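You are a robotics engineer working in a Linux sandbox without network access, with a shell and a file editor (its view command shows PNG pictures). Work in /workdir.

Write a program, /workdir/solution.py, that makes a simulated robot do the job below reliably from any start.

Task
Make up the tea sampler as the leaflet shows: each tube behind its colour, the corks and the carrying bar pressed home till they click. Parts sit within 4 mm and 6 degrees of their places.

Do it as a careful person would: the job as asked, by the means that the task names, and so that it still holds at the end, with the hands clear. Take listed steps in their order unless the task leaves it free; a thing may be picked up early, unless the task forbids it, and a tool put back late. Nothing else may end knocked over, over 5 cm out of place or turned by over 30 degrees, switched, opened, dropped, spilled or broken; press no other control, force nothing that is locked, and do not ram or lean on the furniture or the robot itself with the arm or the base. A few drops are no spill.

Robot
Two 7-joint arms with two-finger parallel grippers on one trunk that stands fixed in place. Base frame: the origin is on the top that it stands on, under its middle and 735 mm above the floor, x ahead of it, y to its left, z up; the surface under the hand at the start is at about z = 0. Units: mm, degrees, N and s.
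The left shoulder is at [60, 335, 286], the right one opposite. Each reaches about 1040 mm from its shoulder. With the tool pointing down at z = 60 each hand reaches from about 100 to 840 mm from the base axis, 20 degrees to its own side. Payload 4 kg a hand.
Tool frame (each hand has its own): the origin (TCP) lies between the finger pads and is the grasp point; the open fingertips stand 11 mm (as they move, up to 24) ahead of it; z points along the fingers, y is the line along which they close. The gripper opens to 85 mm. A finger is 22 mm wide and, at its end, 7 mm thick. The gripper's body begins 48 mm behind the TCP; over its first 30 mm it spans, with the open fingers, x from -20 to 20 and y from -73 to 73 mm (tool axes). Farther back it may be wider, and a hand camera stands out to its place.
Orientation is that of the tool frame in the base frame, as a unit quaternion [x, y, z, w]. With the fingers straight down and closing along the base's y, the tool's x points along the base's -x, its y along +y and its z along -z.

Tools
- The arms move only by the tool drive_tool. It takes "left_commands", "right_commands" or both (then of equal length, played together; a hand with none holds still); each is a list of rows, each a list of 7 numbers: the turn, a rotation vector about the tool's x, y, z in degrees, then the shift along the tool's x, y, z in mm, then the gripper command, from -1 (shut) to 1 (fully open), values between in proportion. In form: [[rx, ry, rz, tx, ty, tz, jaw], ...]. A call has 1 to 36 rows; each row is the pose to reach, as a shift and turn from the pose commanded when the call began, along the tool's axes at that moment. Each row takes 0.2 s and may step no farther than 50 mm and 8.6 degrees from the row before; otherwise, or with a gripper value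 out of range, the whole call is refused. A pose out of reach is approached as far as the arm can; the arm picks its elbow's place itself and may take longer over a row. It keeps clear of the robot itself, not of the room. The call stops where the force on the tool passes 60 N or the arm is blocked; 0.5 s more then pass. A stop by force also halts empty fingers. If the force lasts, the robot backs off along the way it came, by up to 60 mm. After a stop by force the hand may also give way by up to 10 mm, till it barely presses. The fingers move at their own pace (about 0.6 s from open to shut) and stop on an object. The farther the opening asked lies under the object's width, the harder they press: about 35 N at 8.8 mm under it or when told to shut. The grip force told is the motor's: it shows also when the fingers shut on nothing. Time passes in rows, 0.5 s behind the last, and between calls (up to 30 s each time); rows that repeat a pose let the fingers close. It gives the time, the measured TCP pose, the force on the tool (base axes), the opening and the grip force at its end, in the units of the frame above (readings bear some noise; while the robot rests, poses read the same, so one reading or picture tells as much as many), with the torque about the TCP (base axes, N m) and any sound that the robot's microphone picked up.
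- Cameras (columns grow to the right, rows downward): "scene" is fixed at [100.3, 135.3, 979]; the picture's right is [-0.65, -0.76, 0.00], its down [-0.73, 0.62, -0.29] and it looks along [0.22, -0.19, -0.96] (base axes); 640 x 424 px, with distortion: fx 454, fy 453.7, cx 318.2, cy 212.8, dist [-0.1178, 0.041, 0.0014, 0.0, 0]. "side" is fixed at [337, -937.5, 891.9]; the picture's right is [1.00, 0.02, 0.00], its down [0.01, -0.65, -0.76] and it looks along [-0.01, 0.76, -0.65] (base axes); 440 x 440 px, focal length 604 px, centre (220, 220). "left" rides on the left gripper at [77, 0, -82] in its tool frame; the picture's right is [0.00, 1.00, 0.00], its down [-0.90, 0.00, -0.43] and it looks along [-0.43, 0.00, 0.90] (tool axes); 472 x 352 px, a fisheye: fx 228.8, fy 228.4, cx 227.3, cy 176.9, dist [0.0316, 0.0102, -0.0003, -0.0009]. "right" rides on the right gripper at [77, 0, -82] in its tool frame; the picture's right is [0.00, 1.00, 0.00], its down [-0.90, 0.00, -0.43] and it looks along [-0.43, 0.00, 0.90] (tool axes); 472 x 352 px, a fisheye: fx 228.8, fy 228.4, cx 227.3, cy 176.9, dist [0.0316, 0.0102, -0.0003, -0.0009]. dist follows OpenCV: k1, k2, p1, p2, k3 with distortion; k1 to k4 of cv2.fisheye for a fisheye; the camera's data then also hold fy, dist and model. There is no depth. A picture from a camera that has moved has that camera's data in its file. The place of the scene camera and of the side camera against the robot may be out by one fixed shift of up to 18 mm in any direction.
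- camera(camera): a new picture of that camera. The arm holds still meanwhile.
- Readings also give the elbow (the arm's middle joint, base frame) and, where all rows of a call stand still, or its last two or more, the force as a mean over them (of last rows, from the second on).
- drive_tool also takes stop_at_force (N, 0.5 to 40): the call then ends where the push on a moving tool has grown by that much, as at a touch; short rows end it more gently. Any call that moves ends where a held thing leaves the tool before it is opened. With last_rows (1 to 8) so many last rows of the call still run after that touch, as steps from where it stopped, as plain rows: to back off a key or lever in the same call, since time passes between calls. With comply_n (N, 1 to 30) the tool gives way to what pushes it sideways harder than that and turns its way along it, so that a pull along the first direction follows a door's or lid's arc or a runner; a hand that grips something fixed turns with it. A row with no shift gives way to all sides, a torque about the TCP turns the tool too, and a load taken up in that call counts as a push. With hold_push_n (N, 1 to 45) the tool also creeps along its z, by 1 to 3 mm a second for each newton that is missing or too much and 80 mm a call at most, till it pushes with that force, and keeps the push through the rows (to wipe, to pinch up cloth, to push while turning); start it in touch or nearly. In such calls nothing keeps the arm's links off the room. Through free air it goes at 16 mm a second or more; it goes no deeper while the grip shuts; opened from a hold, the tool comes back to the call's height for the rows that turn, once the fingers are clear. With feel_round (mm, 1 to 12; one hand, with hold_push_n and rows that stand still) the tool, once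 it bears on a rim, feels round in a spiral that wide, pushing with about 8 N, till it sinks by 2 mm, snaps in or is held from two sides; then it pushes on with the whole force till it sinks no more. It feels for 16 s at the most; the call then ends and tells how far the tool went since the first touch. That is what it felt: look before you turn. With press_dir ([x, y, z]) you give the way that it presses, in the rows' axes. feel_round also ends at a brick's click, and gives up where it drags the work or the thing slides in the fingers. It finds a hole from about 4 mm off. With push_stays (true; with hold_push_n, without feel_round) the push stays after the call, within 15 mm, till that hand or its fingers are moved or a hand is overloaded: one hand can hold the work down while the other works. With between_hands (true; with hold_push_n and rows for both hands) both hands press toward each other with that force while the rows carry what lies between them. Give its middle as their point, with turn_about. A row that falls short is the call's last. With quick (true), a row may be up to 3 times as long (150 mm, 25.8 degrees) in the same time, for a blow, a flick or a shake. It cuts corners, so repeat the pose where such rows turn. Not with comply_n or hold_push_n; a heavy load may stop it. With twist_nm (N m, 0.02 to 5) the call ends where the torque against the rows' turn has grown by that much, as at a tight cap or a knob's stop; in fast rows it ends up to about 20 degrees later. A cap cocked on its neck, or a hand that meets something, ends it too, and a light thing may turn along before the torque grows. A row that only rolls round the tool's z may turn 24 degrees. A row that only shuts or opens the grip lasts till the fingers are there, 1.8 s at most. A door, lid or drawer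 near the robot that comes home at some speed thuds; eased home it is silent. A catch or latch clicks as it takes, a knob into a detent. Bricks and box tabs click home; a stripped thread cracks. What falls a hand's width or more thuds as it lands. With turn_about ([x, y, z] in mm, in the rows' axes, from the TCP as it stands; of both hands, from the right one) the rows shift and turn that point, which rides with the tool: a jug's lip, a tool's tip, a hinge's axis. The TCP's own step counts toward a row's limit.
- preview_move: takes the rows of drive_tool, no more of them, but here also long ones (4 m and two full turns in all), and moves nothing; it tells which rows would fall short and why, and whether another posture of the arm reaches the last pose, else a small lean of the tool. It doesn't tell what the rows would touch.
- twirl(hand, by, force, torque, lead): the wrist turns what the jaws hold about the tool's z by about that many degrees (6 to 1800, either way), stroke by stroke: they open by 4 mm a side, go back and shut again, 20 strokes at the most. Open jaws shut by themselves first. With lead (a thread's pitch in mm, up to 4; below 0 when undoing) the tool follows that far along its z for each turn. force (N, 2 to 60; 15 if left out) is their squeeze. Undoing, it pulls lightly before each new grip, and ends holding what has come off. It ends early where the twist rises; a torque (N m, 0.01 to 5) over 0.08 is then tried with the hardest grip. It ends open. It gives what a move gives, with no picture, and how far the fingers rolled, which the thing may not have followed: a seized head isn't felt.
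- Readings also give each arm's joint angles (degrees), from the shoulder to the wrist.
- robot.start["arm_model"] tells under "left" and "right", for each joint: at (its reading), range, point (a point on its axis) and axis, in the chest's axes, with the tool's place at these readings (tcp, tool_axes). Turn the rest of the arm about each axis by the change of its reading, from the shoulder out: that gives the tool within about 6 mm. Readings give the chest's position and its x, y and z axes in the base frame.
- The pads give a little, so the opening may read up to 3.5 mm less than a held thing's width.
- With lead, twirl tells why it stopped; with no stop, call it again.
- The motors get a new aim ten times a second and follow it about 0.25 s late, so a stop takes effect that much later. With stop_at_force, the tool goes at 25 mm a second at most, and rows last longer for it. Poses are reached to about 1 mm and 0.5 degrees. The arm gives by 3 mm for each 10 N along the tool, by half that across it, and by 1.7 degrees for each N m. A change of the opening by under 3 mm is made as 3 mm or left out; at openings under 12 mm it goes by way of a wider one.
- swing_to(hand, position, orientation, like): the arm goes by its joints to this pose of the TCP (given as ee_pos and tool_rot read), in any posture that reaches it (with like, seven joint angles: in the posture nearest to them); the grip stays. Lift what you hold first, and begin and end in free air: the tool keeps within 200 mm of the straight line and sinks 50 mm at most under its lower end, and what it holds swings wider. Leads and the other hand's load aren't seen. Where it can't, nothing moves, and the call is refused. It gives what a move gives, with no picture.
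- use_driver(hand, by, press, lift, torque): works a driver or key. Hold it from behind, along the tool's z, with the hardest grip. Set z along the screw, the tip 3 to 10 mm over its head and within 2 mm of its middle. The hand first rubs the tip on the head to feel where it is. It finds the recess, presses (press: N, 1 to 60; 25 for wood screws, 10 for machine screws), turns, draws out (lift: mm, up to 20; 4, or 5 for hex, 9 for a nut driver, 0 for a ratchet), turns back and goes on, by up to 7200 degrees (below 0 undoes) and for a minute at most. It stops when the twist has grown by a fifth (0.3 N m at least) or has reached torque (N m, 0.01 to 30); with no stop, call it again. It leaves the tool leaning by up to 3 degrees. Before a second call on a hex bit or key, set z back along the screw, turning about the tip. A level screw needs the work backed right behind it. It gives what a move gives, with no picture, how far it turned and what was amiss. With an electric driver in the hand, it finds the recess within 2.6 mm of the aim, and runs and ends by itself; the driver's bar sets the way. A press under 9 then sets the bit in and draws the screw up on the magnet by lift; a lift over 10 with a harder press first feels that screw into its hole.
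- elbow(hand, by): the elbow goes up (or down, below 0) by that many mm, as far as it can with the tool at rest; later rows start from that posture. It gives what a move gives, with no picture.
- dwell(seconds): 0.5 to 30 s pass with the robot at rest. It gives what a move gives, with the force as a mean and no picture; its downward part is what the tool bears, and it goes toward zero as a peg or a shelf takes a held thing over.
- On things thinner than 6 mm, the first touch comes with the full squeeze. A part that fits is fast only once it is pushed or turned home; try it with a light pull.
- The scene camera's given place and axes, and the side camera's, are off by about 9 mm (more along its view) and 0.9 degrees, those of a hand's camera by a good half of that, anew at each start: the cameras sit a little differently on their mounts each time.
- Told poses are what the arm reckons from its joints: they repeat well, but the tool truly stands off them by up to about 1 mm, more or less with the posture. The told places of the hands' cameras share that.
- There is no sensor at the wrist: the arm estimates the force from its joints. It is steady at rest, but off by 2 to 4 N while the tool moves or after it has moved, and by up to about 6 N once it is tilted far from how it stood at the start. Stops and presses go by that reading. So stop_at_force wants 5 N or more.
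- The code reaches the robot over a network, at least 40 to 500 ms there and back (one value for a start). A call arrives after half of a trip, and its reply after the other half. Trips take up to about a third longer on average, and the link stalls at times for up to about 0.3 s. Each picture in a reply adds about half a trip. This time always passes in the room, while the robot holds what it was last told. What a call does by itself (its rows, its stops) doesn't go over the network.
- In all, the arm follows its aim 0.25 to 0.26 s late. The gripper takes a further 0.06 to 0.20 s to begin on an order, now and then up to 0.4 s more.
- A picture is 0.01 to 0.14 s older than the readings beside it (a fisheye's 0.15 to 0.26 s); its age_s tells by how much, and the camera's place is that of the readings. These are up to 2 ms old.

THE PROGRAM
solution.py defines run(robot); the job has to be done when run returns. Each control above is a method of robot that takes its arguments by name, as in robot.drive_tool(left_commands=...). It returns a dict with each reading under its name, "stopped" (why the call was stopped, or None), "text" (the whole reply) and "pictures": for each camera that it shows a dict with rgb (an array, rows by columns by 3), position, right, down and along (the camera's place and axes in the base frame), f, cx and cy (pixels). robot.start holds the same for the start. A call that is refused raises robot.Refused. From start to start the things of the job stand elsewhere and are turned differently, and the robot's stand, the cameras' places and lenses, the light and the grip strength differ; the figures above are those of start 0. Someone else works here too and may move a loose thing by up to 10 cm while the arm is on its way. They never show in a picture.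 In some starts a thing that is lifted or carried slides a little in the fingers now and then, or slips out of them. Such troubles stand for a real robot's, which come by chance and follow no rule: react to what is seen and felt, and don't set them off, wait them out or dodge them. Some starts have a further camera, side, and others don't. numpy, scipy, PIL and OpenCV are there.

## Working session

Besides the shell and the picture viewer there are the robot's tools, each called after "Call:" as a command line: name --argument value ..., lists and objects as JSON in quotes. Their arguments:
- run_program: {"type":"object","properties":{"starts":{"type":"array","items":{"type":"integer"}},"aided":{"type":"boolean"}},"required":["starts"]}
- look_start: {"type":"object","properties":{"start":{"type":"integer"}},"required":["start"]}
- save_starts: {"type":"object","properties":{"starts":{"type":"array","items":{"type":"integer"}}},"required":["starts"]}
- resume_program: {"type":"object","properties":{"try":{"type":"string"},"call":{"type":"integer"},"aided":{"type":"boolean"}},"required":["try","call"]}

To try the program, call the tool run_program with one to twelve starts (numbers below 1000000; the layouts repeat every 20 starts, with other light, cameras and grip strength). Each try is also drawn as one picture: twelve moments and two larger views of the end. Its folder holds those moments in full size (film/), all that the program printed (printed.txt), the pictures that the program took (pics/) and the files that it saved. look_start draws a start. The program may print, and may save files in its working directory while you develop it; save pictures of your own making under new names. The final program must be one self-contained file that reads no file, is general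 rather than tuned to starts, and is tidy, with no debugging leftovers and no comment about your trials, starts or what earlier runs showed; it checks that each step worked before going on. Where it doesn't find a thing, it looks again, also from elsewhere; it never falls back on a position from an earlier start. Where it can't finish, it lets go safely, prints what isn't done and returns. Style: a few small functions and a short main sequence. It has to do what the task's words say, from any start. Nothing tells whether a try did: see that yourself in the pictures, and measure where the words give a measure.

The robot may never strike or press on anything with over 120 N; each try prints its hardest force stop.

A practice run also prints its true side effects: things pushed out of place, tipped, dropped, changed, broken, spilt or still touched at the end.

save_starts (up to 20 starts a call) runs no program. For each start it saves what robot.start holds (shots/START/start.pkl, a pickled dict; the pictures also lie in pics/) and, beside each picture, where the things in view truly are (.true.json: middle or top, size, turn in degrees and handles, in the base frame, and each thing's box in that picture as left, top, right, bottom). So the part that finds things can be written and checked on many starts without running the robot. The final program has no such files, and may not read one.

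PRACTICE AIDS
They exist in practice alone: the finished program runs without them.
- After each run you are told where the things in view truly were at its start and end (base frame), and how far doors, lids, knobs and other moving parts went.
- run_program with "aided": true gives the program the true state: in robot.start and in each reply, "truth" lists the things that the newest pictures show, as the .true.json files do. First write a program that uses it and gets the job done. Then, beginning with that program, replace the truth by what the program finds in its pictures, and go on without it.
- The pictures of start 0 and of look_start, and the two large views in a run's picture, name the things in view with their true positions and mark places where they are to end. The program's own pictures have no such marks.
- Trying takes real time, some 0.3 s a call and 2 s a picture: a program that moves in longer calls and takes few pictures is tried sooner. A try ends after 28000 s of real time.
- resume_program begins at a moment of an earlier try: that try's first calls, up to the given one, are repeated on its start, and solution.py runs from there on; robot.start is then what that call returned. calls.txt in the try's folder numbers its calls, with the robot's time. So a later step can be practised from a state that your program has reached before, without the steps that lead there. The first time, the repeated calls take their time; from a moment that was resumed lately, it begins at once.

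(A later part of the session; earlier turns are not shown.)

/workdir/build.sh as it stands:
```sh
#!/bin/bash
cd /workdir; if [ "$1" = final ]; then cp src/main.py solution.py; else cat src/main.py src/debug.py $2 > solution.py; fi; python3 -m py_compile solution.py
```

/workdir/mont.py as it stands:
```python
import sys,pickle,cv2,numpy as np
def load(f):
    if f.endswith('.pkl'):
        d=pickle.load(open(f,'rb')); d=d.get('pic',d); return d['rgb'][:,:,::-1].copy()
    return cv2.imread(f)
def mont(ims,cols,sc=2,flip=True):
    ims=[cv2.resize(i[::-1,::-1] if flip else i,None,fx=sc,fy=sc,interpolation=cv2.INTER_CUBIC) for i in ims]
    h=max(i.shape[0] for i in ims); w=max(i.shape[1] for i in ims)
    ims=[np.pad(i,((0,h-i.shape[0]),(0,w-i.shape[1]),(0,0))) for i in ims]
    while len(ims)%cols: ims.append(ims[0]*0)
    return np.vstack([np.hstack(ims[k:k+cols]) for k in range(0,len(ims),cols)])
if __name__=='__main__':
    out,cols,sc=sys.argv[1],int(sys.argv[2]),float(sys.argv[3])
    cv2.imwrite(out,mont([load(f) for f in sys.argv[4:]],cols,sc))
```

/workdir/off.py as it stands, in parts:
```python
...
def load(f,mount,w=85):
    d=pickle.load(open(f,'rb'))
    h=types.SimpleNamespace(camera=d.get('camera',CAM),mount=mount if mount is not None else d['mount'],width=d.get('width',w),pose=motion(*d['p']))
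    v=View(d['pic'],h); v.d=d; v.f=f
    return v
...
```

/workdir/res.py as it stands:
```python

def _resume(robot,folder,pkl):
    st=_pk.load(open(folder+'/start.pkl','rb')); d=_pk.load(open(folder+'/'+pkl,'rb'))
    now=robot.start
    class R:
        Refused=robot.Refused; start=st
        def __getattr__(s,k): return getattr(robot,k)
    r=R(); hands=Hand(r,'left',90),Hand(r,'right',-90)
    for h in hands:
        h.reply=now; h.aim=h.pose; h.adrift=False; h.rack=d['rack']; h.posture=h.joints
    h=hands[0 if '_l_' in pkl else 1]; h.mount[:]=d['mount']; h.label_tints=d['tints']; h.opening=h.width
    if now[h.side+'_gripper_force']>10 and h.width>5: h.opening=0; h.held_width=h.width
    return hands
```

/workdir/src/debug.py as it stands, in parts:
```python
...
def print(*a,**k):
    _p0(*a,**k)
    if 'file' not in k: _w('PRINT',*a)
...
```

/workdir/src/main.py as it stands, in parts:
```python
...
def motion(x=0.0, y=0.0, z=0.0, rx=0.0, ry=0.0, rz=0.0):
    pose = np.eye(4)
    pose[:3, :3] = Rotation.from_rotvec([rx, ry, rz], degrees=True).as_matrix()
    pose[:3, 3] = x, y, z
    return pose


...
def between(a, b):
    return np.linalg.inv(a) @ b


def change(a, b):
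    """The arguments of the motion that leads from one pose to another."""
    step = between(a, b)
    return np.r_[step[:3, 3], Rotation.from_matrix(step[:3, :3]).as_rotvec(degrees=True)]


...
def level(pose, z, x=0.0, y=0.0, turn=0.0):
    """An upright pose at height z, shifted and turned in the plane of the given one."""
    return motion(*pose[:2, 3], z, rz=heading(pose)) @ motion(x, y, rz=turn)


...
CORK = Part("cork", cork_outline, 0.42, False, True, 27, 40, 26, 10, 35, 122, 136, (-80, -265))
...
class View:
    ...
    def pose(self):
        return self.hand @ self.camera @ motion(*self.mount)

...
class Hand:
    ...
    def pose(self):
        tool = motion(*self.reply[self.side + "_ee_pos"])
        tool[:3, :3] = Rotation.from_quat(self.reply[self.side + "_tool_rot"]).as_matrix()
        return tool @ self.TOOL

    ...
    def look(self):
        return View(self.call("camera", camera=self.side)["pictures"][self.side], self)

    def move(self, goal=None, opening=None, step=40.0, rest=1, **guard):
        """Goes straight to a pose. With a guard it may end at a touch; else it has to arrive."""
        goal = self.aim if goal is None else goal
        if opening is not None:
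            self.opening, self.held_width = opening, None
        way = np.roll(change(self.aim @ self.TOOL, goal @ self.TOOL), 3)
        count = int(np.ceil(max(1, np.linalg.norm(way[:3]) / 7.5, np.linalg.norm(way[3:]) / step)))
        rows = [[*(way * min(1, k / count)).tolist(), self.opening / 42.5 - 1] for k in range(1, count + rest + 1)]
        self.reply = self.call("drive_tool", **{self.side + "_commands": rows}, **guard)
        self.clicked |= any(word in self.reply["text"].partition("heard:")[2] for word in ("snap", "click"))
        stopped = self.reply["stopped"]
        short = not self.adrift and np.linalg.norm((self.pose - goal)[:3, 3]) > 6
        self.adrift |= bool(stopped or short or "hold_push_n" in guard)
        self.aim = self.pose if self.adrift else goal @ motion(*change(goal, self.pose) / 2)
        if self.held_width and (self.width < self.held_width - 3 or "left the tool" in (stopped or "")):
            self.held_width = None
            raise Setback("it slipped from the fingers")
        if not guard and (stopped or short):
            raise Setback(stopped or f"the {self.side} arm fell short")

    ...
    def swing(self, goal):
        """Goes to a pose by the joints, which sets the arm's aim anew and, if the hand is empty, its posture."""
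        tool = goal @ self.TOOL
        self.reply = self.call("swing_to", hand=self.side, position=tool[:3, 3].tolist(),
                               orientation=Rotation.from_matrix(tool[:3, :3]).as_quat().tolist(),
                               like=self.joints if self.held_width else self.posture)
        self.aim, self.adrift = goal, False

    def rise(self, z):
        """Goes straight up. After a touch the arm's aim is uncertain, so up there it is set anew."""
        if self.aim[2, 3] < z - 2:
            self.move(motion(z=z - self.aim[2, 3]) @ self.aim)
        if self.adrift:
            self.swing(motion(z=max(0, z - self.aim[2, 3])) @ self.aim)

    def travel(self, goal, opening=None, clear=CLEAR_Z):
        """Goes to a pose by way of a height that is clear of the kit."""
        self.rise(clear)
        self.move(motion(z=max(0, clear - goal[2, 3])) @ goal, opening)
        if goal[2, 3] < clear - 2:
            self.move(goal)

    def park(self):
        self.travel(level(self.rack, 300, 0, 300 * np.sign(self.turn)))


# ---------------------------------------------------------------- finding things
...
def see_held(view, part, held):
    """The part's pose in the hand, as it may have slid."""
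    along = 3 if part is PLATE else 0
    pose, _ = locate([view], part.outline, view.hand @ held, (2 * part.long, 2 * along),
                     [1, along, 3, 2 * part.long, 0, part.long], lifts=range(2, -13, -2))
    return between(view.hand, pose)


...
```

Call:
resume_program --try "013_start9" --call 183 --aided true

```text
start 9: the program ran to its end; ended at 333 s after 76 calls; force stops 0; side effects: cork is still touched; picture: runs/014_start9/film.png
truly, at the start (base frame, mm): hole plate middle [261.0, 46.0, 21.0], turned -90.0 degrees; green tea tube middle [241.0, 246.0, 57.0], turned -90.0 degrees; yellow tea tube middle [241.0, 366.0, 57.0], turned -90.0 degrees; red tea tube middle [341.0, 276.0, 57.0], turned -90.0 degrees; blue tea tube middle [241.0, 306.0, 57.0], turned -90.0 degrees; white tea tube middle [341.0, 336.0, 57.0], turned -90.0 degrees; cork middle [251.0, -154.0, 22.0], turned -90.0 degrees; cork middle [259.0, -214.0, 22.0], turned -33.0 degrees; cork middle [251.0, -274.0, 22.0], turned -90.0 degrees; cork middle [331.0, -184.0, 22.0], turned -90.0 degrees; cork middle [341.0, -235.0, 22.0], turned -87.0 degrees; carrying bar middle [191.0, 46.0, 26.0], turned -90.0 degrees; sampler leaflet middle [566.0, -74.0, 133.0], turned -90.0 degrees; sampler rack middle [364.0, 46.0, 79.0], turned -90.0 degrees; sampler work board middle [301.0, 46.0, 16.0], turned -90.0 degrees
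truly, at the end (base frame, mm): hole plate middle [372.0, 46.0, 71.0], turned -90.0 degrees; green tea tube middle [371.0, 131.0, 75.0], turned -78.0 degrees; yellow tea tube middle [371.0, 88.0, 75.0], turned -90.0 degrees; red tea tube middle [372.0, 45.0, 75.0], turned -90.0 degrees; blue tea tube middle [371.0, 3.0, 75.0], turned -90.0 degrees; white tea tube middle [371.0, -40.0, 75.0], turned -81.0 degrees; cork middle [251.0, -154.0, 22.0], turned -90.0 degrees; cork middle [259.0, -214.0, 22.0], turned -33.0 degrees; cork middle [251.0, -274.0, 22.0], turned -90.0 degrees; cork middle [371.0, -42.0, 129.0], turned -90.0 degrees; cork middle [341.0, -235.0, 22.0], turned -87.0 degrees; carrying bar middle [191.0, 46.0, 26.0], turned -90.0 degrees; sampler rack middle [364.0, 46.0, 79.0], turned -90.0 degrees; sampler leaflet middle [566.0, -74.0, 133.0], turned -90.0 degrees; sampler work board middle [301.0, 46.0, 16.0], turned -90.0 degrees
0 0 gap 7.7 [371.95 -38.22] [1.3, 0.2, 4.1] False [372.0, -37.0, 132.0] 16 [([371.0, -39.0, 75.0], 3)]
1 0 gap 10.4 [373.23 -38.37] [1.4, 1.3, 1.4] True [373.0, -37.0, 135.0] 16 [([372.0, -40.0, 75.0], 1)]
-1 0 gap 10.6 [370.22 -39.02] [0.8, 1.0, 0.2] True [370.0, -38.0, 135.0] 16 [([371.0, -41.0, 75.0], 0)]
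0 1 gap 10.5 [370.95 -37.78] [1.1, 0.6, 1.9] True [371.0, -37.0, 135.0] 16 [([371.0, -41.0, 75.0], 0)]
0 -1 gap 9.3 [370.85 -39.65] [2.4, -0.4, 0.6] True [371.0, -39.0, 134.0] 18 [([371.0, -40.0, 75.0], 1)]
2 0 gap 11.0 [373.54 -38.27] [0.8, 0.8, 2.6] True [373.0, -38.0, 135.0] 18 [([371.0, -40.0, 75.0], 1)]
-2 0 gap 10.6 [368.97 -38.66] [0.6, -0.3, 0.8] True [369.0, -38.0, 135.0] 18 [([371.0, -41.0, 75.0], 0)]
0 2 gap 10.6 [371.02 -36.48] [0.5, 0.0, 1.5] True [371.0, -36.0, 135.0] 18 [([371.0, -41.0, 75.0], 0)]
0 -2 gap 9.3 [371.53 -39.57] [0.8, 0.5, 0.8] True [372.0, -39.0, 133.0] 19 [([371.0, -40.0, 75.0], 1)]
3 0 gap 11.3 [374.13 -39.3 ] [0.8, -0.5, 1.4] True [374.0, -39.0, 136.0] 19 [([371.0, -41.0, 75.0], 0)]
-3 0 gap 11.6 [368.09 -38.55] [-0.1, -0.2, 1.4] True [368.0, -38.0, 136.0] 19 [([371.0, -41.0, 75.0], 0)]
0 3 gap 11.0 [371.64 -35.41] [-0.9, -1.2, 0.6] True [371.0, -35.0, 135.0] 20 [([371.0, -40.0, 75.0], 1)]
0 -3 gap 5.0 [370.87 -43.3 ] [1.3, -0.2, 1.0] False [371.0, -42.0, 129.0] 21 [([371.0, -40.0, 75.0], 0)]
```

```bash
cd /workdir && sed -n 1,60p runs/014_start9/log.txt | cut -c1-170; grep -h -A1 "r lower\|l lower" runs/013_start{0,5,11}/log.txt | grep "^#" | cut -c1-110 | head -70
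```

```text
#1 PIC 001_r_run
    locate cork_outline [369.68 -39.48 189.91   0.08  -0.04   0.04] score 0.51 d [ 0.07  0.   -0.09 -0.    0.   -0.  ] TRUE cork d [-0.32 -0.48 -1.09] yaw -90.0 tilt 0
    see_held cork slid [ 0.07 -0.   -0.09 -0.    0.   -0.  ]
#2 248.6 r run   [371.0, -39.3, 172.2] F [1.2, 0.7, -1.7] w 26.9 31.7 el [ 262 -280  651] j 16 30 -40 101 22 57 26 
#3 249.5 r run   [370.7, -39.4, 163.8] F [1.6, 0.0, 0.3] w 26.9 32.0 el [ 266 -277  649] j 16 31 -39 102 23 56 25 
#4 252.7 r run  {'stop_at_force': 8} [371.9, -38.2, 154.9] F [1.3, 0.2, 4.1] w 26.9 31.5 el [ 270 -275  647] j 16 32 -39 103 24 54 25 
#5 PIC 002_r_run
PRINT 0 0 gap 7.7 [371.95 -38.22] [1.3, 0.2, 4.1] False [372.0, -37.0, 132.0] 16 [([371.0, -39.0, 75.0], 3)]
#6 253.7 r run   [371.0, -39.1, 174.1] F [1.1, 0.6, -0.4] w 26.9 31.9 el [ 260 -281  653] j 16 30 -40 101 22 57 26 
#7 254.7 r run   [371.8, -39.8, 170.9] F [1.6, 1.1, 0.0] w 26.9 31.7 el [ 262 -280  651] j 16 30 -39 101 22 57 26 
#8 255.6 r run   [372.0, -39.5, 164.0] F [1.0, 1.2, 0.8] w 26.9 31.7 el [ 267 -277  648] j 16 31 -39 101 23 56 26 
#9 258.8 r run  {'stop_at_force': 8} [373.2, -38.3, 157.6] F [1.4, 1.3, 1.4] w 26.9 32.0 el [ 269 -275  647] j 17 31 -38 102 23 54 25 ['stopped in row 13 (right hand): to
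#10 PIC 003_r_run
PRINT 1 0 gap 10.4 [373.23 -38.37] [1.4, 1.3, 1.4] True [373.0, -37.0, 135.0] 16 [([372.0, -40.0, 75.0], 1)]
#11 259.8 r run   [373.2, -37.9, 174.6] F [0.7, 0.3, -0.9] w 26.9 32.0 el [ 261 -279  652] j 16 30 -39 101 22 57 26 
#12 260.6 r run swing_to  [373.0, -37.8, 175.2] F [0.6, 0.4, -0.6] w 26.9 31.8 el [ 260 -280  652] j 16 30 -39 101 22 57 26 
#13 261.5 r run   [369.6, -38.9, 172.7] F [1.7, 1.3, -0.2] w 26.9 31.8 el [ 261 -279  652] j 16 30 -39 101 22 57 26 
#14 262.5 r run   [369.7, -39.1, 163.4] F [1.2, 1.5, 0.1] w 26.9 31.7 el [ 264 -277  650] j 16 31 -39 102 23 55 25 
#15 265.5 r run  {'stop_at_force': 8} [370.2, -39.0, 157.8] F [0.8, 1.0, 0.2] w 26.9 32.0 el [ 267 -276  648] j 16 31 -38 103 23 54 25 ['stopped in row 12 (right hand): t
#16 PIC 004_r_run
PRINT -1 0 gap 10.6 [370.22 -39.02] [0.8, 1.0, 0.2] True [370.0, -38.0, 135.0] 16 [([371.0, -41.0, 75.0], 0)]
#17 266.5 r run   [370.0, -39.2, 174.6] F [1.1, 0.3, -0.3] w 26.9 32.1 el [ 260 -280  653] j 16 30 -39 101 22 57 26 
#18 267.3 r run swing_to  [369.8, -39.2, 175.4] F [0.9, 0.3, -0.2] w 26.9 32.0 el [ 260 -280  653] j 16 30 -39 101 22 58 26 
#19 268.3 r run   [370.9, -38.3, 171.9] F [1.1, 0.7, -0.5] w 26.9 31.7 el [ 262 -279  651] j 16 30 -39 101 22 57 26 
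#20 269.2 r run   [370.8, -38.5, 164.5] F [1.1, 0.4, -0.6] w 26.9 31.7 el [ 265 -276  649] j 16 31 -39 102 22 56 26 
#21 272.2 r run  {'stop_at_force': 8} [371.0, -37.7, 157.7] F [1.1, 0.6, 1.9] w 26.9 31.9 el [ 269 -274  647] j 17 32 -38 102 23 55 25 ['stopped in row 12 (right hand): t
#22 PIC 005_r_run
PRINT 0 1 gap 10.5 [370.95 -37.78] [1.1, 0.6, 1.9] True [371.0, -37.0, 135.0] 16 [([371.0, -41.0, 75.0], 0)]
#23 273.2 r run   [370.9, -37.8, 175.0] F [0.6, 0.8, 0.1] w 26.9 32.1 el [ 261 -279  652] j 16 30 -39 100 22 58 26 
#24 274.0 r run swing_to  [370.9, -37.8, 174.9] F [0.5, 0.8, 0.1] w 26.9 32.0 el [ 261 -279  652] j 16 30 -39 100 22 58 26 
#25 275.0 r run   [371.2, -40.7, 171.9] F [1.6, 1.1, 0.2] w 26.9 31.8 el [ 261 -280  652] j 16 30 -39 101 22 57 27 
#26 275.9 r run   [370.2, -40.1, 164.4] F [0.1, 0.3, -1.0] w 26.9 31.8 el [ 264 -277  650] j 16 31 -39 102 22 56 26 
#27 279.1 r run  {'stop_at_force': 8} [370.9, -39.6, 156.5] F [2.4, -0.4, 0.6] w 26.9 31.9 el [ 268 -275  648] j 17 31 -38 102 23 54 26 ['stopped in row 13 (right hand): 
#28 PIC 006_r_run
PRINT 0 -1 gap 9.3 [370.85 -39.65] [2.4, -0.4, 0.6] True [371.0, -39.0, 134.0] 18 [([371.0, -40.0, 75.0], 1)]
#29 280.1 r run   [370.6, -39.7, 175.6] F [1.4, 0.1, 0.0] w 26.9 31.8 el [ 258 -279  654] j 16 30 -39 101 22 57 26 
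#30 280.9 r run swing_to  [370.6, -39.9, 175.2] F [1.4, 0.2, 0.0] w 26.9 31.8 el [ 258 -279  654] j 16 30 -39 101 22 57 26 
#31 281.9 r run   [373.1, -39.4, 172.3] F [1.7, 0.0, 0.2] w 26.9 31.5 el [ 261 -278  652] j 16 30 -39 101 22 57 26 
#32 282.8 r run   [372.6, -39.1, 164.1] F [1.0, -0.6, 0.5] w 26.9 32.2 el [ 265 -277  650] j 16 31 -38 102 22 56 26 
#33 285.8 r run  {'stop_at_force': 8} [373.6, -38.2, 158.2] F [0.8, 0.8, 2.6] w 26.9 31.3 el [ 269 -274  647] j 17 31 -38 102 23 55 26 ['stopped in row 12 (right hand): t
#34 PIC 007_r_run
PRINT 2 0 gap 11.0 [373.54 -38.27] [0.8, 0.8, 2.6] True [373.0, -38.0, 135.0] 18 [([371.0, -40.0, 75.0], 1)]
#35 286.9 r run   [373.3, -39.2, 174.3] F [1.2, 0.2, -0.4] w 26.9 32.2 el [ 261 -279  652] j 16 30 -39 100 21 57 27 
#36 287.6 r run swing_to  [373.1, -39.3, 175.4] F [1.1, 0.0, -0.6] w 26.9 31.3 el [ 260 -279  652] j 16 30 -39 100 21 58 27 
#37 288.6 r run   [369.1, -39.1, 172.7] F [1.3, -0.1, 0.3] w 26.9 31.9 el [ 259 -279  653] j 16 30 -39 101 21 57 27 
#38 289.6 r run   [368.7, -39.3, 163.7] F [1.1, -0.3, 0.2] w 26.9 32.1 el [ 263 -276  650] j 17 30 -38 102 22 56 26 
#39 292.5 r run  {'stop_at_force': 8} [369.0, -38.5, 157.8] F [0.6, -0.3, 0.8] w 26.9 32.0 el [ 266 -272  648] j 18 31 -38 102 23 55 25 ['stopped in row 12 (right hand): 
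#40 PIC 008_r_run
PRINT -2 0 gap 10.6 [368.97 -38.66] [0.6, -0.3, 0.8] True [369.0, -38.0, 135.0] 18 [([371.0, -41.0, 75.0], 0)]
#41 293.5 r run   [369.3, -39.3, 174.6] F [0.6, 0.3, -0.1] w 26.9 31.6 el [ 258 -277  654] j 17 30 -38 101 22 57 26 
#42 294.3 r run swing_to  [369.2, -39.4, 174.4] F [0.6, 0.3, -0.2] w 26.9 32.1 el [ 258 -277  654] j 17 30 -38 101 22 57 26 
#43 295.2 r run   [370.9, -37.6, 171.9] F [-0.1, -0.1, 0.5] w 26.9 32.0 el [ 260 -275  652] j 17 30 -38 101 22 57 26 
#44 296.2 r run   [370.5, -37.0, 164.3] F [0.4, 0.0, -0.1] w 26.9 31.8 el [ 265 -274  649] j 17 31 -38 101 22 56 26 
#45 299.2 r run  {'stop_at_force': 8} [371.1, -36.4, 157.8] F [0.5, 0.0, 1.5] w 26.9 31.5 el [ 268 -272  647] j 17 31 -38 102 22 55 26 ['stopped in row 12 (right hand): t
#46 PIC 009_r_run
PRINT 0 2 gap 10.6 [371.02 -36.48] [0.5, 0.0, 1.5] True [371.0, -36.0, 135.0] 18 [([371.0, -41.0, 75.0], 0)]
#47 300.3 r run   [370.9, -37.6, 175.3] F [0.6, 0.4, 0.0] w 26.9 31.3 el [ 259 -278  653] j 16 30 -38 100 21 57 27 
#48 301.1 r run swing_to  [370.8, -37.6, 175.2] F [0.6, 0.4, 0.0] w 26.9 32.2 el [ 259 -278  653] j 17 30 -38 100 21 57 27 
#49 302.0 r run   [371.1, -41.5, 172.0] F [0.0, 0.4, -0.3] w 26.9 32.2 el [ 259 -279  653] j 16 30 -38 101 21 57 27 
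#50 303.0 r run   [370.7, -41.5, 164.3] F [0.5, 0.9, 0.1] w 26.9 31.7 el [ 263 -277  651] j 16 30 -38 102 22 56 27 
#31 44.2 r lower   [421.0, -4.7, 200.1] F [-0.9, 0.7, -1.0] w 44.0 34.2 el [ 276 -252  638] j 22 34 -33 87 19 
#32 45.3 r lower   [420.5, -4.8, 176.0] F [0.5, 2.2, -0.8] w 44.0 34.4 el [ 284 -246  632] j 22 35 -32 89 20 6
#33 51.1 r lower  {'stop_at_force': 8} [420.7, -4.2, 83.3] F [0.4, 1.1, 1.0] w 44.0 34.5 el [ 319 -219  598] j
#69 102.4 l lower   [421.7, 81.5, 200.7] F [1.6, 0.5, -0.2] w 24.8 34.7 el [243 291 663] j 14 27 -30 96 15 61 
#70 103.5 l lower   [421.2, 81.4, 181.6] F [1.6, -0.4, 0.6] w 24.8 34.4 el [252 287 658] j 14 28 -29 98 16 58 
#71 107.7 l lower  {'stop_at_force': 8} [421.5, 80.8, 123.3] F [0.2, 1.5, 1.3] w 24.8 35.2 el [281 272 639] j 
#92 137.8 l lower   [421.1, -48.2, 200.1] F [2.4, 0.3, 0.6] w 24.8 34.1 el [292 217 618] j 28 38 -33 79 21 69 
#93 138.9 l lower   [420.6, -47.9, 180.3] F [1.8, 0.3, 0.6] w 24.8 34.7 el [297 213 614] j 28 39 -33 81 22 66 
#94 143.1 l lower  {'stop_at_force': 8} [421.1, -47.7, 123.1] F [-0.3, 0.6, 0.9] w 24.8 34.9 el [314 199 595] 
#115 172.7 l lower   [420.8, -4.8, 199.3] F [1.7, -0.9, -1.0] w 24.8 34.9 el [275 243 637] j 24 34 -31 86 18 6
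#116 173.8 l lower   [421.1, -4.3, 180.4] F [1.2, 0.1, 0.1] w 24.8 34.4 el [282 239 632] j 24 35 -31 87 19 63 
#117 177.9 l lower  {'stop_at_force': 8} [421.1, -4.4, 122.7] F [0.4, -0.4, 2.1] w 24.8 34.9 el [302 224 613] 
#138 208.1 l lower   [421.1, -89.3, 200.5] F [1.6, -0.4, 1.1] w 24.8 34.6 el [289 179 605] j 35 41 -28 71 19 7
#139 209.4 l lower   [421.2, -89.5, 180.9] F [1.3, 0.3, 0.1] w 24.8 34.7 el [294 176 600] j 35 42 -28 73 19 69
#140 213.7 l lower  {'stop_at_force': 8} [422.0, -90.5, 123.3] F [0.3, 1.1, 1.2] w 24.8 34.5 el [309 162 581] 
#161 244.3 l lower   [421.4, 39.2, 199.9] F [0.4, 0.8, 0.2] w 24.8 34.9 el [273 281 645] j 15 32 -37 91 21 64 
#162 245.4 l lower   [421.0, 39.4, 180.2] F [0.7, 0.9, -1.1] w 24.8 34.7 el [280 277 640] j 15 33 -36 93 22 61
#163 249.6 l lower  {'stop_at_force': 8} [421.3, 38.9, 123.4] F [0.5, 0.0, 0.6] w 24.8 35.0 el [304 262 621] j
#189 285.2 r lower   [421.3, -89.6, 200.4] F [1.5, 1.6, -0.4] w 26.4 34.2 el [ 252 -308  660] j 9 28 -36 97 18
#190 286.4 r lower   [420.7, -90.0, 167.3] F [1.1, 0.8, 0.2] w 26.4 34.5 el [ 267 -301  651] j 10 30 -35 100 2
#191 288.7 r lower  {'stop_at_force': 8} [421.9, -89.4, 146.9] F [0.8, 1.0, 0.9] w 26.4 34.4 el [ 280 -299  64
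#214 321.8 r lower   [420.6, -47.4, 199.7] F [1.6, -0.7, -1.5] w 26.4 34.7 el [ 265 -282  650] j 15 30 -35 93 
#215 322.9 r lower   [420.1, -47.2, 166.8] F [0.9, 0.2, 0.3] w 26.4 34.5 el [ 278 -275  641] j 16 33 -34 96 21
#216 325.3 r lower  {'stop_at_force': 8} [420.7, -47.5, 145.6] F [1.3, 2.1, -1.3] w 26.4 34.7 el [ 288 -270  6
#237 354.8 r lower   [421.1, -4.1, 199.7] F [1.2, 0.7, 0.3] w 26.8 35.3 el [ 289 -261  632] j 18 35 -39 87 23 
#238 355.9 r lower   [420.6, -4.2, 167.1] F [2.4, 0.9, -0.1] w 26.8 35.3 el [ 299 -255  624] j 19 37 -38 90 25
#239 358.3 r lower  {'stop_at_force': 8} [421.1, -3.5, 146.9] F [2.4, 1.2, 2.3] w 26.8 35.0 el [ 307 -249  617
#262 392.8 r lower   [420.4, 39.7, 199.8] F [1.8, 1.8, -1.7] w 26.8 34.6 el [ 295 -226  619] j 25 38 -36 80 23
#263 393.9 r lower   [420.8, 38.8, 167.1] F [0.9, 0.9, -1.2] w 26.8 34.9 el [ 304 -220  611] j 26 40 -35 83 24
#264 396.1 r lower  {'stop_at_force': 8} [421.4, 39.1, 146.7] F [0.1, 0.3, 0.8] w 26.8 34.6 el [ 311 -215  604
#287 430.7 r lower   [420.4, 82.7, 200.2] F [1.6, 2.3, -1.1] w 26.8 35.0 el [ 311 -198  597] j 29 43 -39 72 26
#288 431.8 r lower   [420.9, 82.1, 167.6] F [1.9, 1.2, -1.3] w 26.8 34.8 el [ 319 -193  588] j 29 45 -38 76 28
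#289 434.2 r lower  {'stop_at_force': 8} [421.1, 82.5, 147.1] F [1.1, 1.2, -0.2] w 26.8 35.1 el [ 326 -190  58
#312 468.6 r lower   [420.9, -4.8, 200.3] F [1.5, 0.4, -0.4] w 18.0 35.2 el [ 265 -248  644] j 24 32 -28 88 15
#313 469.7 r lower   [421.1, -4.3, 189.8] F [2.2, 1.2, 0.4] w 18.0 34.8 el [ 269 -245  641] j 24 33 -28 89 16 
#314 472.3 r lower  {'stop_at_force': 8} [421.5, -4.3, 164.7] F [0.9, 1.2, 0.5] w 18.0 35.4 el [ 278 -237  633
#31 50.6 r lower   [421.3, 45.7, 201.9] F [-1.5, -0.1, -0.3] w 44.0 37.1 el [ 282 -227  628] j 26 36 -32 82 18
#32 51.9 r lower   [420.2, 46.2, 177.6] F [-0.7, -0.6, 0.7] w 44.0 37.2 el [ 289 -221  621] j 27 38 -31 84 19 
#33 58.1 r lower  {'stop_at_force': 8} [420.8, 46.2, 85.2] F [-1.8, -0.6, 2.7] w 44.0 37.1 el [ 320 -195  588]
#69 115.6 l lower   [422.3, 132.2, 199.7] F [1.2, 0.6, -2.6] w 24.8 36.7 el [224 312 673] j 8 24 -28 101 13 58
#70 116.8 l lower   [422.4, 132.8, 181.0] F [1.7, 0.3, -1.7] w 24.8 36.7 el [234 309 669] j 9 25 -27 103 14 55
#71 121.1 l lower  {'stop_at_force': 8} [422.2, 133.1, 123.2] F [1.0, 0.4, 0.5] w 24.8 36.3 el [267 297 651] j
#92 153.9 l lower   [420.8, 46.0, 200.2] F [0.8, 0.3, -1.2] w 24.8 36.6 el [252 269 655] j 20 29 -28 93 15 62 
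#93 155.2 l lower   [421.4, 45.8, 180.4] F [0.6, 0.9, -1.3] w 24.8 36.8 el [260 264 650] j 20 30 -27 94 16 59 
#94 159.5 l lower  {'stop_at_force': 8} [421.4, 45.3, 123.4] F [-0.8, 1.2, -0.2] w 24.8 36.3 el [285 248 632] 
#115 193.4 l lower   [421.9, 2.4, 199.7] F [-1.2, 0.7, -2.8] w 24.8 36.4 el [280 251 636] j 21 34 -34 86 20 66
#116 194.6 l lower   [421.4, 1.8, 183.4] F [-0.3, 2.6, -0.3] w 24.8 37.0 el [285 248 632] j 22 35 -34 88 21 64
#117 199.0 l lower  {'stop_at_force': 8} [421.6, 2.5, 126.9] F [1.4, 1.4, -1.1] w 24.8 36.8 el [306 234 613] j
#138 233.1 l lower   [421.2, 89.2, 200.0] F [-0.3, 1.9, -3.5] w 24.8 36.8 el [265 320 653] j 5 30 -44 97 23 63
#139 234.3 l lower   [420.7, 89.1, 181.2] F [-0.1, 0.2, -1.5] w 24.8 36.3 el [274 317 648] j 5 31 -42 99 24 60
#140 238.7 l lower  {'stop_at_force': 8} [420.8, 88.8, 123.5] F [1.4, 0.4, -0.2] w 24.8 37.1 el [302 302 629] 
#161 274.0 l lower   [421.8, -40.9, 200.5] F [0.0, 0.8, -1.6] w 24.8 36.7 el [275 212 627] j 30 36 -26 80 16 6
#162 275.3 l lower   [421.9, -41.3, 181.6] F [0.3, 0.8, -1.2] w 24.8 36.9 el [281 207 622] j 30 37 -26 82 17 6
#163 279.6 l lower  {'stop_at_force': 8} [421.0, -40.7, 124.0] F [0.9, 1.4, -0.1] w 24.8 37.1 el [299 193 604]
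#185 313.7 r lower   [419.7, -40.5, 199.8] F [-1.2, 0.1, 1.3] w 26.8 37.4 el [ 265 -275  649] j 17 31 -34 92 1
#186 315.0 r lower   [419.8, -40.6, 167.6] F [0.1, -0.4, 1.1] w 26.8 36.6 el [ 278 -268  640] j 17 33 -33 95 2
#187 317.6 r lower  {'stop_at_force': 8} [420.0, -39.8, 146.9] F [-0.6, -0.1, 1.3] w 26.8 36.6 el [ 287 -263  
#214 360.6 r lower   [420.8, 3.5, 200.2] F [-2.1, -2.0, 1.1] w 26.8 36.1 el [ 281 -250  635] j 22 34 -35 86 20
#215 361.9 r lower   [420.0, 3.0, 168.1] F [-0.6, -1.0, 0.1] w 26.8 36.8 el [ 292 -243  626] j 22 36 -34 89 22
#216 364.4 r lower  {'stop_at_force': 8} [420.7, 3.3, 147.7] F [-1.6, -1.1, 1.9] w 26.8 36.9 el [ 299 -238  62
#239 401.7 r lower   [420.6, 46.4, 200.2] F [-1.9, -0.1, 1.1] w 26.4 36.8 el [ 299 -223  615] j 26 39 -37 79 2
#240 402.9 r lower   [420.2, 46.0, 166.3] F [-1.2, -0.7, 0.9] w 26.4 37.0 el [ 309 -217  606] j 26 41 -36 82 2
#241 405.4 r lower  {'stop_at_force': 8} [421.4, 47.3, 147.4] F [-1.1, -1.3, 2.6] w 26.4 37.1 el [ 315 -212  5
#264 442.8 r lower   [420.3, 89.5, 199.8] F [-1.5, -0.4, 2.5] w 26.8 37.0 el [ 302 -188  599] j 32 42 -34 72 2
#265 444.1 r lower   [421.0, 89.2, 167.3] F [-1.4, -0.4, -0.1] w 26.8 36.6 el [ 310 -182  591] j 32 44 -33 75 
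#266 446.7 r lower  {'stop_at_force': 8} [421.1, 90.9, 146.8] F [-1.3, -0.6, 1.2] w 26.8 36.5 el [ 314 -177  5
#289 486.2 r lower   [420.8, 132.9, 200.4] F [-2.3, -0.7, 1.4] w 26.8 37.0 el [ 283 -162  601] j 38 42 -24 69 
#290 487.4 r lower   [420.9, 133.1, 168.3] F [-1.8, -0.2, 0.5] w 26.8 36.9 el [ 290 -156  592] j 38 44 -24 72 
#291 490.1 r lower  {'stop_at_force': 8} [421.1, 133.5, 147.5] F [-1.8, -0.8, 2.7] w 26.8 37.1 el [ 294 -151  
#314 527.7 r lower   [420.2, 45.5, 200.1] F [-2.8, -0.4, 0.0] w 18.0 36.8 el [ 272 -205  628] j 32 36 -24 80 1
```

```bash
cd /workdir && cat > x1.py <<'E'

def run(robot):
    left,hand=_resume(robot,'/workdir/runs/013_start9','049_r_line_up.pkl')
    def go(goal,**k):
        hand.move(goal,**k); hand.aim=goal
        return (hand.pose-goal)[:3,3]
    for y in (-40,46,132):
        top=motion(371,y,215,rz=-90)
        hand.move(top); hand.swing(top)
        print('swing',(hand.pose-top)[:3,3])
        print('fast',go(motion(z=-25)@top), 'again',go(hand.aim),go(hand.aim,rest=5))
        print('slow',*[go(motion(z=-25-3*k)@top,step=1) for k in range(1,6)])
        print('again',go(hand.aim,rest=5))
        for d in ((0.5,0),(0,0.5),(-0.5,0),(0,-.5)):
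            print(d,*[go(motion(*d)@hand.aim) for k in range(3)])
        go(top)
        print('guard',*[go(motion(z=-10*k)@top,step=4,stop_at_force=8) for k in range(1,5)])
        go(top)
E
cat res.py x1.py > x.py; ./build.sh dev x.py
```

```text
(no output)
```

Call:
resume_program --try "013_start9" --call 183

```text
start 9: the program ran to its end; ended at 347 s after 87 calls; force stops 0; side effects: cork is still touched; picture: runs/015_start9/film.png
truly, at the start (base frame, mm): hole plate middle [261.0, 46.0, 21.0], turned -90.0 degrees; green tea tube middle [241.0, 246.0, 57.0], turned -90.0 degrees; yellow tea tube middle [241.0, 366.0, 57.0], turned -90.0 degrees; red tea tube middle [341.0, 276.0, 57.0], turned -90.0 degrees; blue tea tube middle [241.0, 306.0, 57.0], turned -90.0 degrees; white tea tube middle [341.0, 336.0, 57.0], turned -90.0 degrees; cork middle [251.0, -154.0, 22.0], turned -90.0 degrees; cork middle [259.0, -214.0, 22.0], turned -33.0 degrees; cork middle [251.0, -274.0, 22.0], turned -90.0 degrees; cork middle [331.0, -184.0, 22.0], turned -90.0 degrees; cork middle [341.0, -235.0, 22.0], turned -87.0 degrees; carrying bar middle [191.0, 46.0, 26.0], turned -90.0 degrees; sampler leaflet middle [566.0, -74.0, 133.0], turned -90.0 degrees; sampler rack middle [364.0, 46.0, 79.0], turned -90.0 degrees; sampler work board middle [301.0, 46.0, 16.0], turned -90.0 degrees
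truly, at the end (base frame, mm): hole plate middle [371.0, 45.0, 71.0], turned -90.0 degrees; green tea tube middle [371.0, 131.0, 75.0], turned -78.0 degrees; yellow tea tube middle [371.0, 88.0, 75.0], turned -90.0 degrees; red tea tube middle [372.0, 45.0, 75.0], turned -90.0 degrees; blue tea tube middle [371.0, 3.0, 75.0], turned -90.0 degrees; white tea tube middle [371.0, -41.0, 75.0], turned -81.0 degrees; cork middle [251.0, -154.0, 22.0], turned -90.0 degrees; cork middle [259.0, -214.0, 22.0], turned -33.0 degrees; cork middle [251.0, -274.0, 22.0], turned -90.0 degrees; cork middle [371.0, 132.0, 192.0], turned -90.0 degrees; cork middle [341.0, -235.0, 22.0], turned -87.0 degrees; carrying bar middle [191.0, 46.0, 26.0], turned -90.0 degrees; sampler rack middle [364.0, 46.0, 79.0], turned -90.0 degrees; sampler work board middle [301.0, 46.0, 16.0], turned -90.0 degrees; sampler leaflet middle [566.0, -74.0, 133.0], turned -90.0 degrees
swing [ 0.1  0.  -0.1]
fast [-0.2 -0.1 -0.4] again [-0.2 -0.1 -0.2] [-0.2 -0.1 -0.2]
slow [ 0.1  0.  -0.2] [0.1 0.  0.2] [ 0.1 -0.1 -0.4] [0.4 0.  0.3] [ 0.1 -0.4  0. ]
again [ 0.1 -0.4  0.2]
(0.5, 0) [ 0.   0.5 -0.3] [-0.4  0.4 -0.1] [-0.3 -0.5 -0.3]
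(0, 0.5) [-0.3  0.4  0.1] [-0.2 -0.2  0.1] [ 0.5 -0.2 -0.1]
(-0.5, 0) [-0.5  0.1  0.2] [0. 0. 0.] [0.5 0.  0.1]
(0, -0.5) [ 0.  -0.1  0. ] [-0.1  0.4 -0.1] [ 0.7  0.1 -0.1]
guard [-0.7  0.2 -0.3] [0.4 0.  0.2] [ 0.1 -0.2 -0.5] [ 0.3 -0.1 -0.4]
swing [-0.5  0.   0.1]
fast [-0.1 -0.2  0.2] again [ 0.  -0.1  0.3] [ 0.  -0.2  0.3]
slow [-0.1  0.4  0.6] [-0.1  0.3  0.3] [0.  0.2 0.2] [-0.1  0.3 -0.5] [-0.3  0.3  0.1]
again [-0.3  0.3  0. ]
(0.5, 0) [-0.2 -0.6  0.1] [ 0.2  0.1 -0.2] [-0.3  0.1 -0.1]
(0, 0.5) [ 0.2  0.  -0.1] [ 0.2 -0.4  0.1] [-0.5 -0.1  0.1]
(-0.5, 0) [ 0.  -0.1  0.1] [ 0.5 -0.1  0.1] [-0.5  0.  -0.1]
(0, -0.5) [ 0.1 -0.3  0. ] [0.2 0.3 0.1] [0.2 0.8 0.1]
guard [ 0.  -0.2  0.4] [ 0.2 -0.2  0.1] [ 0.   0.1 -0.2] [0.2 0.2 0. ]
swing [-0.2 -0.2 -0.4]
fast [ 0.  -0.4  0. ] again [-0.1 -0.3  0.1] [-0.1 -0.3  0.1]
slow [ 0.2 -0.2  0.1] [ 0.3 -0.3 -0.4] [0.5 0.  0.4] [ 0.4 -0.1 -0.4] [-0.1  0.   0. ]
again [-0.1  0.   0.1]
(0.5, 0) [-0.6  0.   0.1] [-0.3  0.4 -0.2] [-0.3 -0.4 -0.3]
(0, 0.5) [ 0.3  0.1 -0.3] [ 0.3 -0.4  0. ] [-0.4 -0.1 -0.1]
(-0.5, 0) [ 0.1 -0.1 -0.1] [ 0.6 -0.1 -0.1] [-0.4  0.1  0.1]
(0, -0.5) [ 0.4 -0.3 -0.2] [ 0.4  0.3 -0.1] [-0.5  0.3  0. ]
guard [ 0.  -0.3 -0.5] [ 0.   0.4 -0.1] [-0.1  0.5  0.2] [ 0.2  0.2 -0.3]
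```

```bash
cd /workdir && python3 - <<'E'
s=open('src/main.py').read()
s=s.replace("self.aim = self.pose if self.adrift else goal @ motion(*change(goal, self.pose) / 2)","self.aim = self.pose if self.adrift else goal")
s=s.replace('''        self.travel(level(self.rack, 300, 0, 300 * np.sign(self.turn)))
''','''        self.travel(level(self.rack, 300, 0, 300 * np.sign(self.turn)))
        self.adrift = True
''')
open('src/main.py','w').write(s)
E
cat > x1.py <<'E'

def run(robot):
    left,hand=_resume(robot,'/workdir/runs/013_start9','049_r_line_up.pkl')
    held=see_held(hand.look(),CORK,between(hand.pose,motion(369.6,-39.5,190)))
    hand.adrift=True
    for dx,dy in [(x,-1.2) for x in (3.5,3,2.5,2,1.5,1,-3.5,-3,-2.5,-2,-1.5,-1,0)]+[(0,y) for y in (-2,-2.5,-3,-3.5,-4)]:
        home=level(hand.rack,136,dx,-86+dy)@np.linalg.inv(held)
        hand.rise(180)
        hand.move(motion(z=16)@home); p0=hand.pose@held
        hand.move(motion(z=5)@home,step=1,stop_at_force=6)
        p=hand.pose@held
        v=hand.look(); T=_truth[0]
        c=min((t for t in T if t['name']=='cork'),key=lambda t:-t['centre'][2]); t=[t for t in T if 'white' in t['name']]
        print(dx,dy,'gap',round(p[2,3]-136,1),p0[:2,3],p[:2,3],bool(hand.reply['stopped']),c['centre'],c['tilt'],[(k['centre'][:2],k['tilt']) for k in t])
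E
cat res.py x1.py > x.py; ./build.sh dev x.py
```

```text
(no output)
```

Call:
resume_program --try "013_start9" --call 183 --aided true

```text
start 9: the program ran to its end; ended at 341 s after 83 calls; force stops 0; side effects: cork is still touched; picture: runs/016_start9/film.png
truly, at the start (base frame, mm): hole plate middle [261.0, 46.0, 21.0], turned -90.0 degrees; green tea tube middle [241.0, 246.0, 57.0], turned -90.0 degrees; yellow tea tube middle [241.0, 366.0, 57.0], turned -90.0 degrees; red tea tube middle [341.0, 276.0, 57.0], turned -90.0 degrees; blue tea tube middle [241.0, 306.0, 57.0], turned -90.0 degrees; white tea tube middle [341.0, 336.0, 57.0], turned -90.0 degrees; cork middle [251.0, -154.0, 22.0], turned -90.0 degrees; cork middle [259.0, -214.0, 22.0], turned -33.0 degrees; cork middle [251.0, -274.0, 22.0], turned -90.0 degrees; cork middle [331.0, -184.0, 22.0], turned -90.0 degrees; cork middle [341.0, -235.0, 22.0], turned -87.0 degrees; carrying bar middle [191.0, 46.0, 26.0], turned -90.0 degrees; sampler leaflet middle [566.0, -74.0, 133.0], turned -90.0 degrees; sampler rack middle [364.0, 46.0, 79.0], turned -90.0 degrees; sampler work board middle [301.0, 46.0, 16.0], turned -90.0 degrees
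truly, at the end (base frame, mm): hole plate middle [371.0, 45.0, 71.0], turned -90.0 degrees; green tea tube middle [371.0, 131.0, 75.0], turned -78.0 degrees; yellow tea tube middle [371.0, 88.0, 75.0], turned -90.0 degrees; red tea tube middle [372.0, 45.0, 75.0], turned -90.0 degrees; blue tea tube middle [371.0, 3.0, 75.0], turned -90.0 degrees; white tea tube middle [371.0, -42.0, 75.0], turned -80.0 degrees; cork middle [251.0, -154.0, 22.0], turned -90.0 degrees; cork middle [259.0, -214.0, 22.0], turned -33.0 degrees; cork middle [251.0, -274.0, 22.0], turned -90.0 degrees; cork middle [370.0, -43.0, 129.0], turned -90.0 degrees; cork middle [341.0, -235.0, 22.0], turned -87.0 degrees; carrying bar middle [191.0, 46.0, 26.0], turned -90.0 degrees; sampler rack middle [364.0, 46.0, 79.0], turned -90.0 degrees; sampler leaflet middle [566.0, -74.0, 133.0], turned -90.0 degrees; sampler work board middle [301.0, 46.0, 16.0], turned -90.0 degrees
3.5 -1.2 gap 10.9 [374.01 -40.18] [374.81 -40.18] True [375.0, -40.0, 135.0] 0 [([371.0, -41.0], 0)]
3 -1.2 gap 11.1 [374.11 -40.48] [374.41 -40.18] True [374.0, -40.0, 135.0] 0 [([371.0, -41.0], 0)]
2.5 -1.2 gap 11.1 [373.  -40.7] [373.81 -40.48] True [374.0, -40.0, 135.0] 0 [([371.0, -41.0], 0)]
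2 -1.2 gap 10.9 [372.5 -40. ] [373.41 -39.88] True [374.0, -40.0, 135.0] 0 [([371.0, -41.0], 0)]
1.5 -1.2 gap 10.6 [372.4 -40.3] [372.6 -40.3] True [372.0, -40.0, 135.0] 0 [([371.0, -41.0], 0)]
1 -1.2 gap 5.6 [371.5 -40.8] [372.11 -40.38] False [372.0, -40.0, 129.0] 0 [([371.0, -41.0], 1)]
-3.5 -1.2 gap 10.9 [367.  -40.7] [367.51 -40.38] True [367.0, -40.0, 135.0] 0 [([371.0, -41.0], 0)]
-3 -1.2 gap 11.0 [367.4 -40.5] [367.9 -40.2] True [368.0, -40.0, 135.0] 0 [([371.0, -41.0], 0)]
-2.5 -1.2 gap 11.1 [368.3 -40.7] [368.51 -40.08] True [368.0, -40.0, 135.0] 0 [([371.0, -41.0], 0)]
-2 -1.2 gap 10.9 [368.41 -40.28] [368.8 -40.3] True [369.0, -40.0, 135.0] 0 [([371.0, -41.0], 0)]
-1.5 -1.2 gap 11.1 [368.8 -40.3] [369.4 -39.4] True [369.0, -39.0, 135.0] 0 [([371.0, -41.0], 0)]
-1 -1.2 gap 4.9 [369.9 -40.3] [370.2 -40.5] False [370.0, -40.0, 129.0] 0 [([371.0, -41.0], 0)]
0 -1.2 gap 4.6 [370.4 -40.3] [370.7 -40.2] False [371.0, -40.0, 129.0] 0 [([371.0, -41.0], 0)]
0 -2 gap 4.9 [370.5 -41.8] [371.5 -41.4] False [371.0, -41.0, 129.0] 0 [([371.0, -41.0], 0)]
0 -2.5 gap 5.0 [370.7 -41.6] [371.3 -41.7] False [371.0, -42.0, 129.0] 0 [([371.0, -41.0], 0)]
0 -3 gap 5.1 [370.7 -42.9] [370.8 -42.3] False [371.0, -42.0, 129.0] 0 [([371.0, -41.0], 0)]
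0 -3.5 gap 4.8 [370.3 -42.7] [371.1 -42.6] False [371.0, -42.0, 129.0] 0 [([371.0, -41.0], 1)]
0 -4 gap 5.0 [370.9 -43.6] [370.2 -43.3] False [370.0, -43.0, 129.0] 5 [([371.0, -42.0], 2)]
```

```bash
cd /workdir && cat > t2.py <<'E'
from off import *
from mont import mont
fs=['runs/016_start9/001_r_run.pkl','runs/016_start9/002_r_run.pkl','runs/016_start9/014_r_run.pkl','runs/016_start9/019_r_run.pkl','runs/014_start9/002_r_run.pkl','runs/014_start9/014_r_run.pkl']+sorted(glob.glob('runs/013_start0/*_r_line_up.pkl'))[1:4]+sorted(glob.glob('runs/013_start5/*_r_line_up.pkl'))[1:2]+sorted(glob.glob('runs/013_start11/*_r_line_up.pkl'))[1:6:2]+sorted(glob.glob('runs/012_start8/*_r_line_up.pkl'))[5:6]
ims=[]
for f in fs:
    v=load(f,None); im=v.rgb[90:260,180:275,::-1]; ims.append(np.clip(255*(im/200)**.7,0,255).astype(np.uint8))
cv2.imwrite('v/a.png',mont(ims,7,3))
E
python3 t2.py
```

```text
(no output)
```

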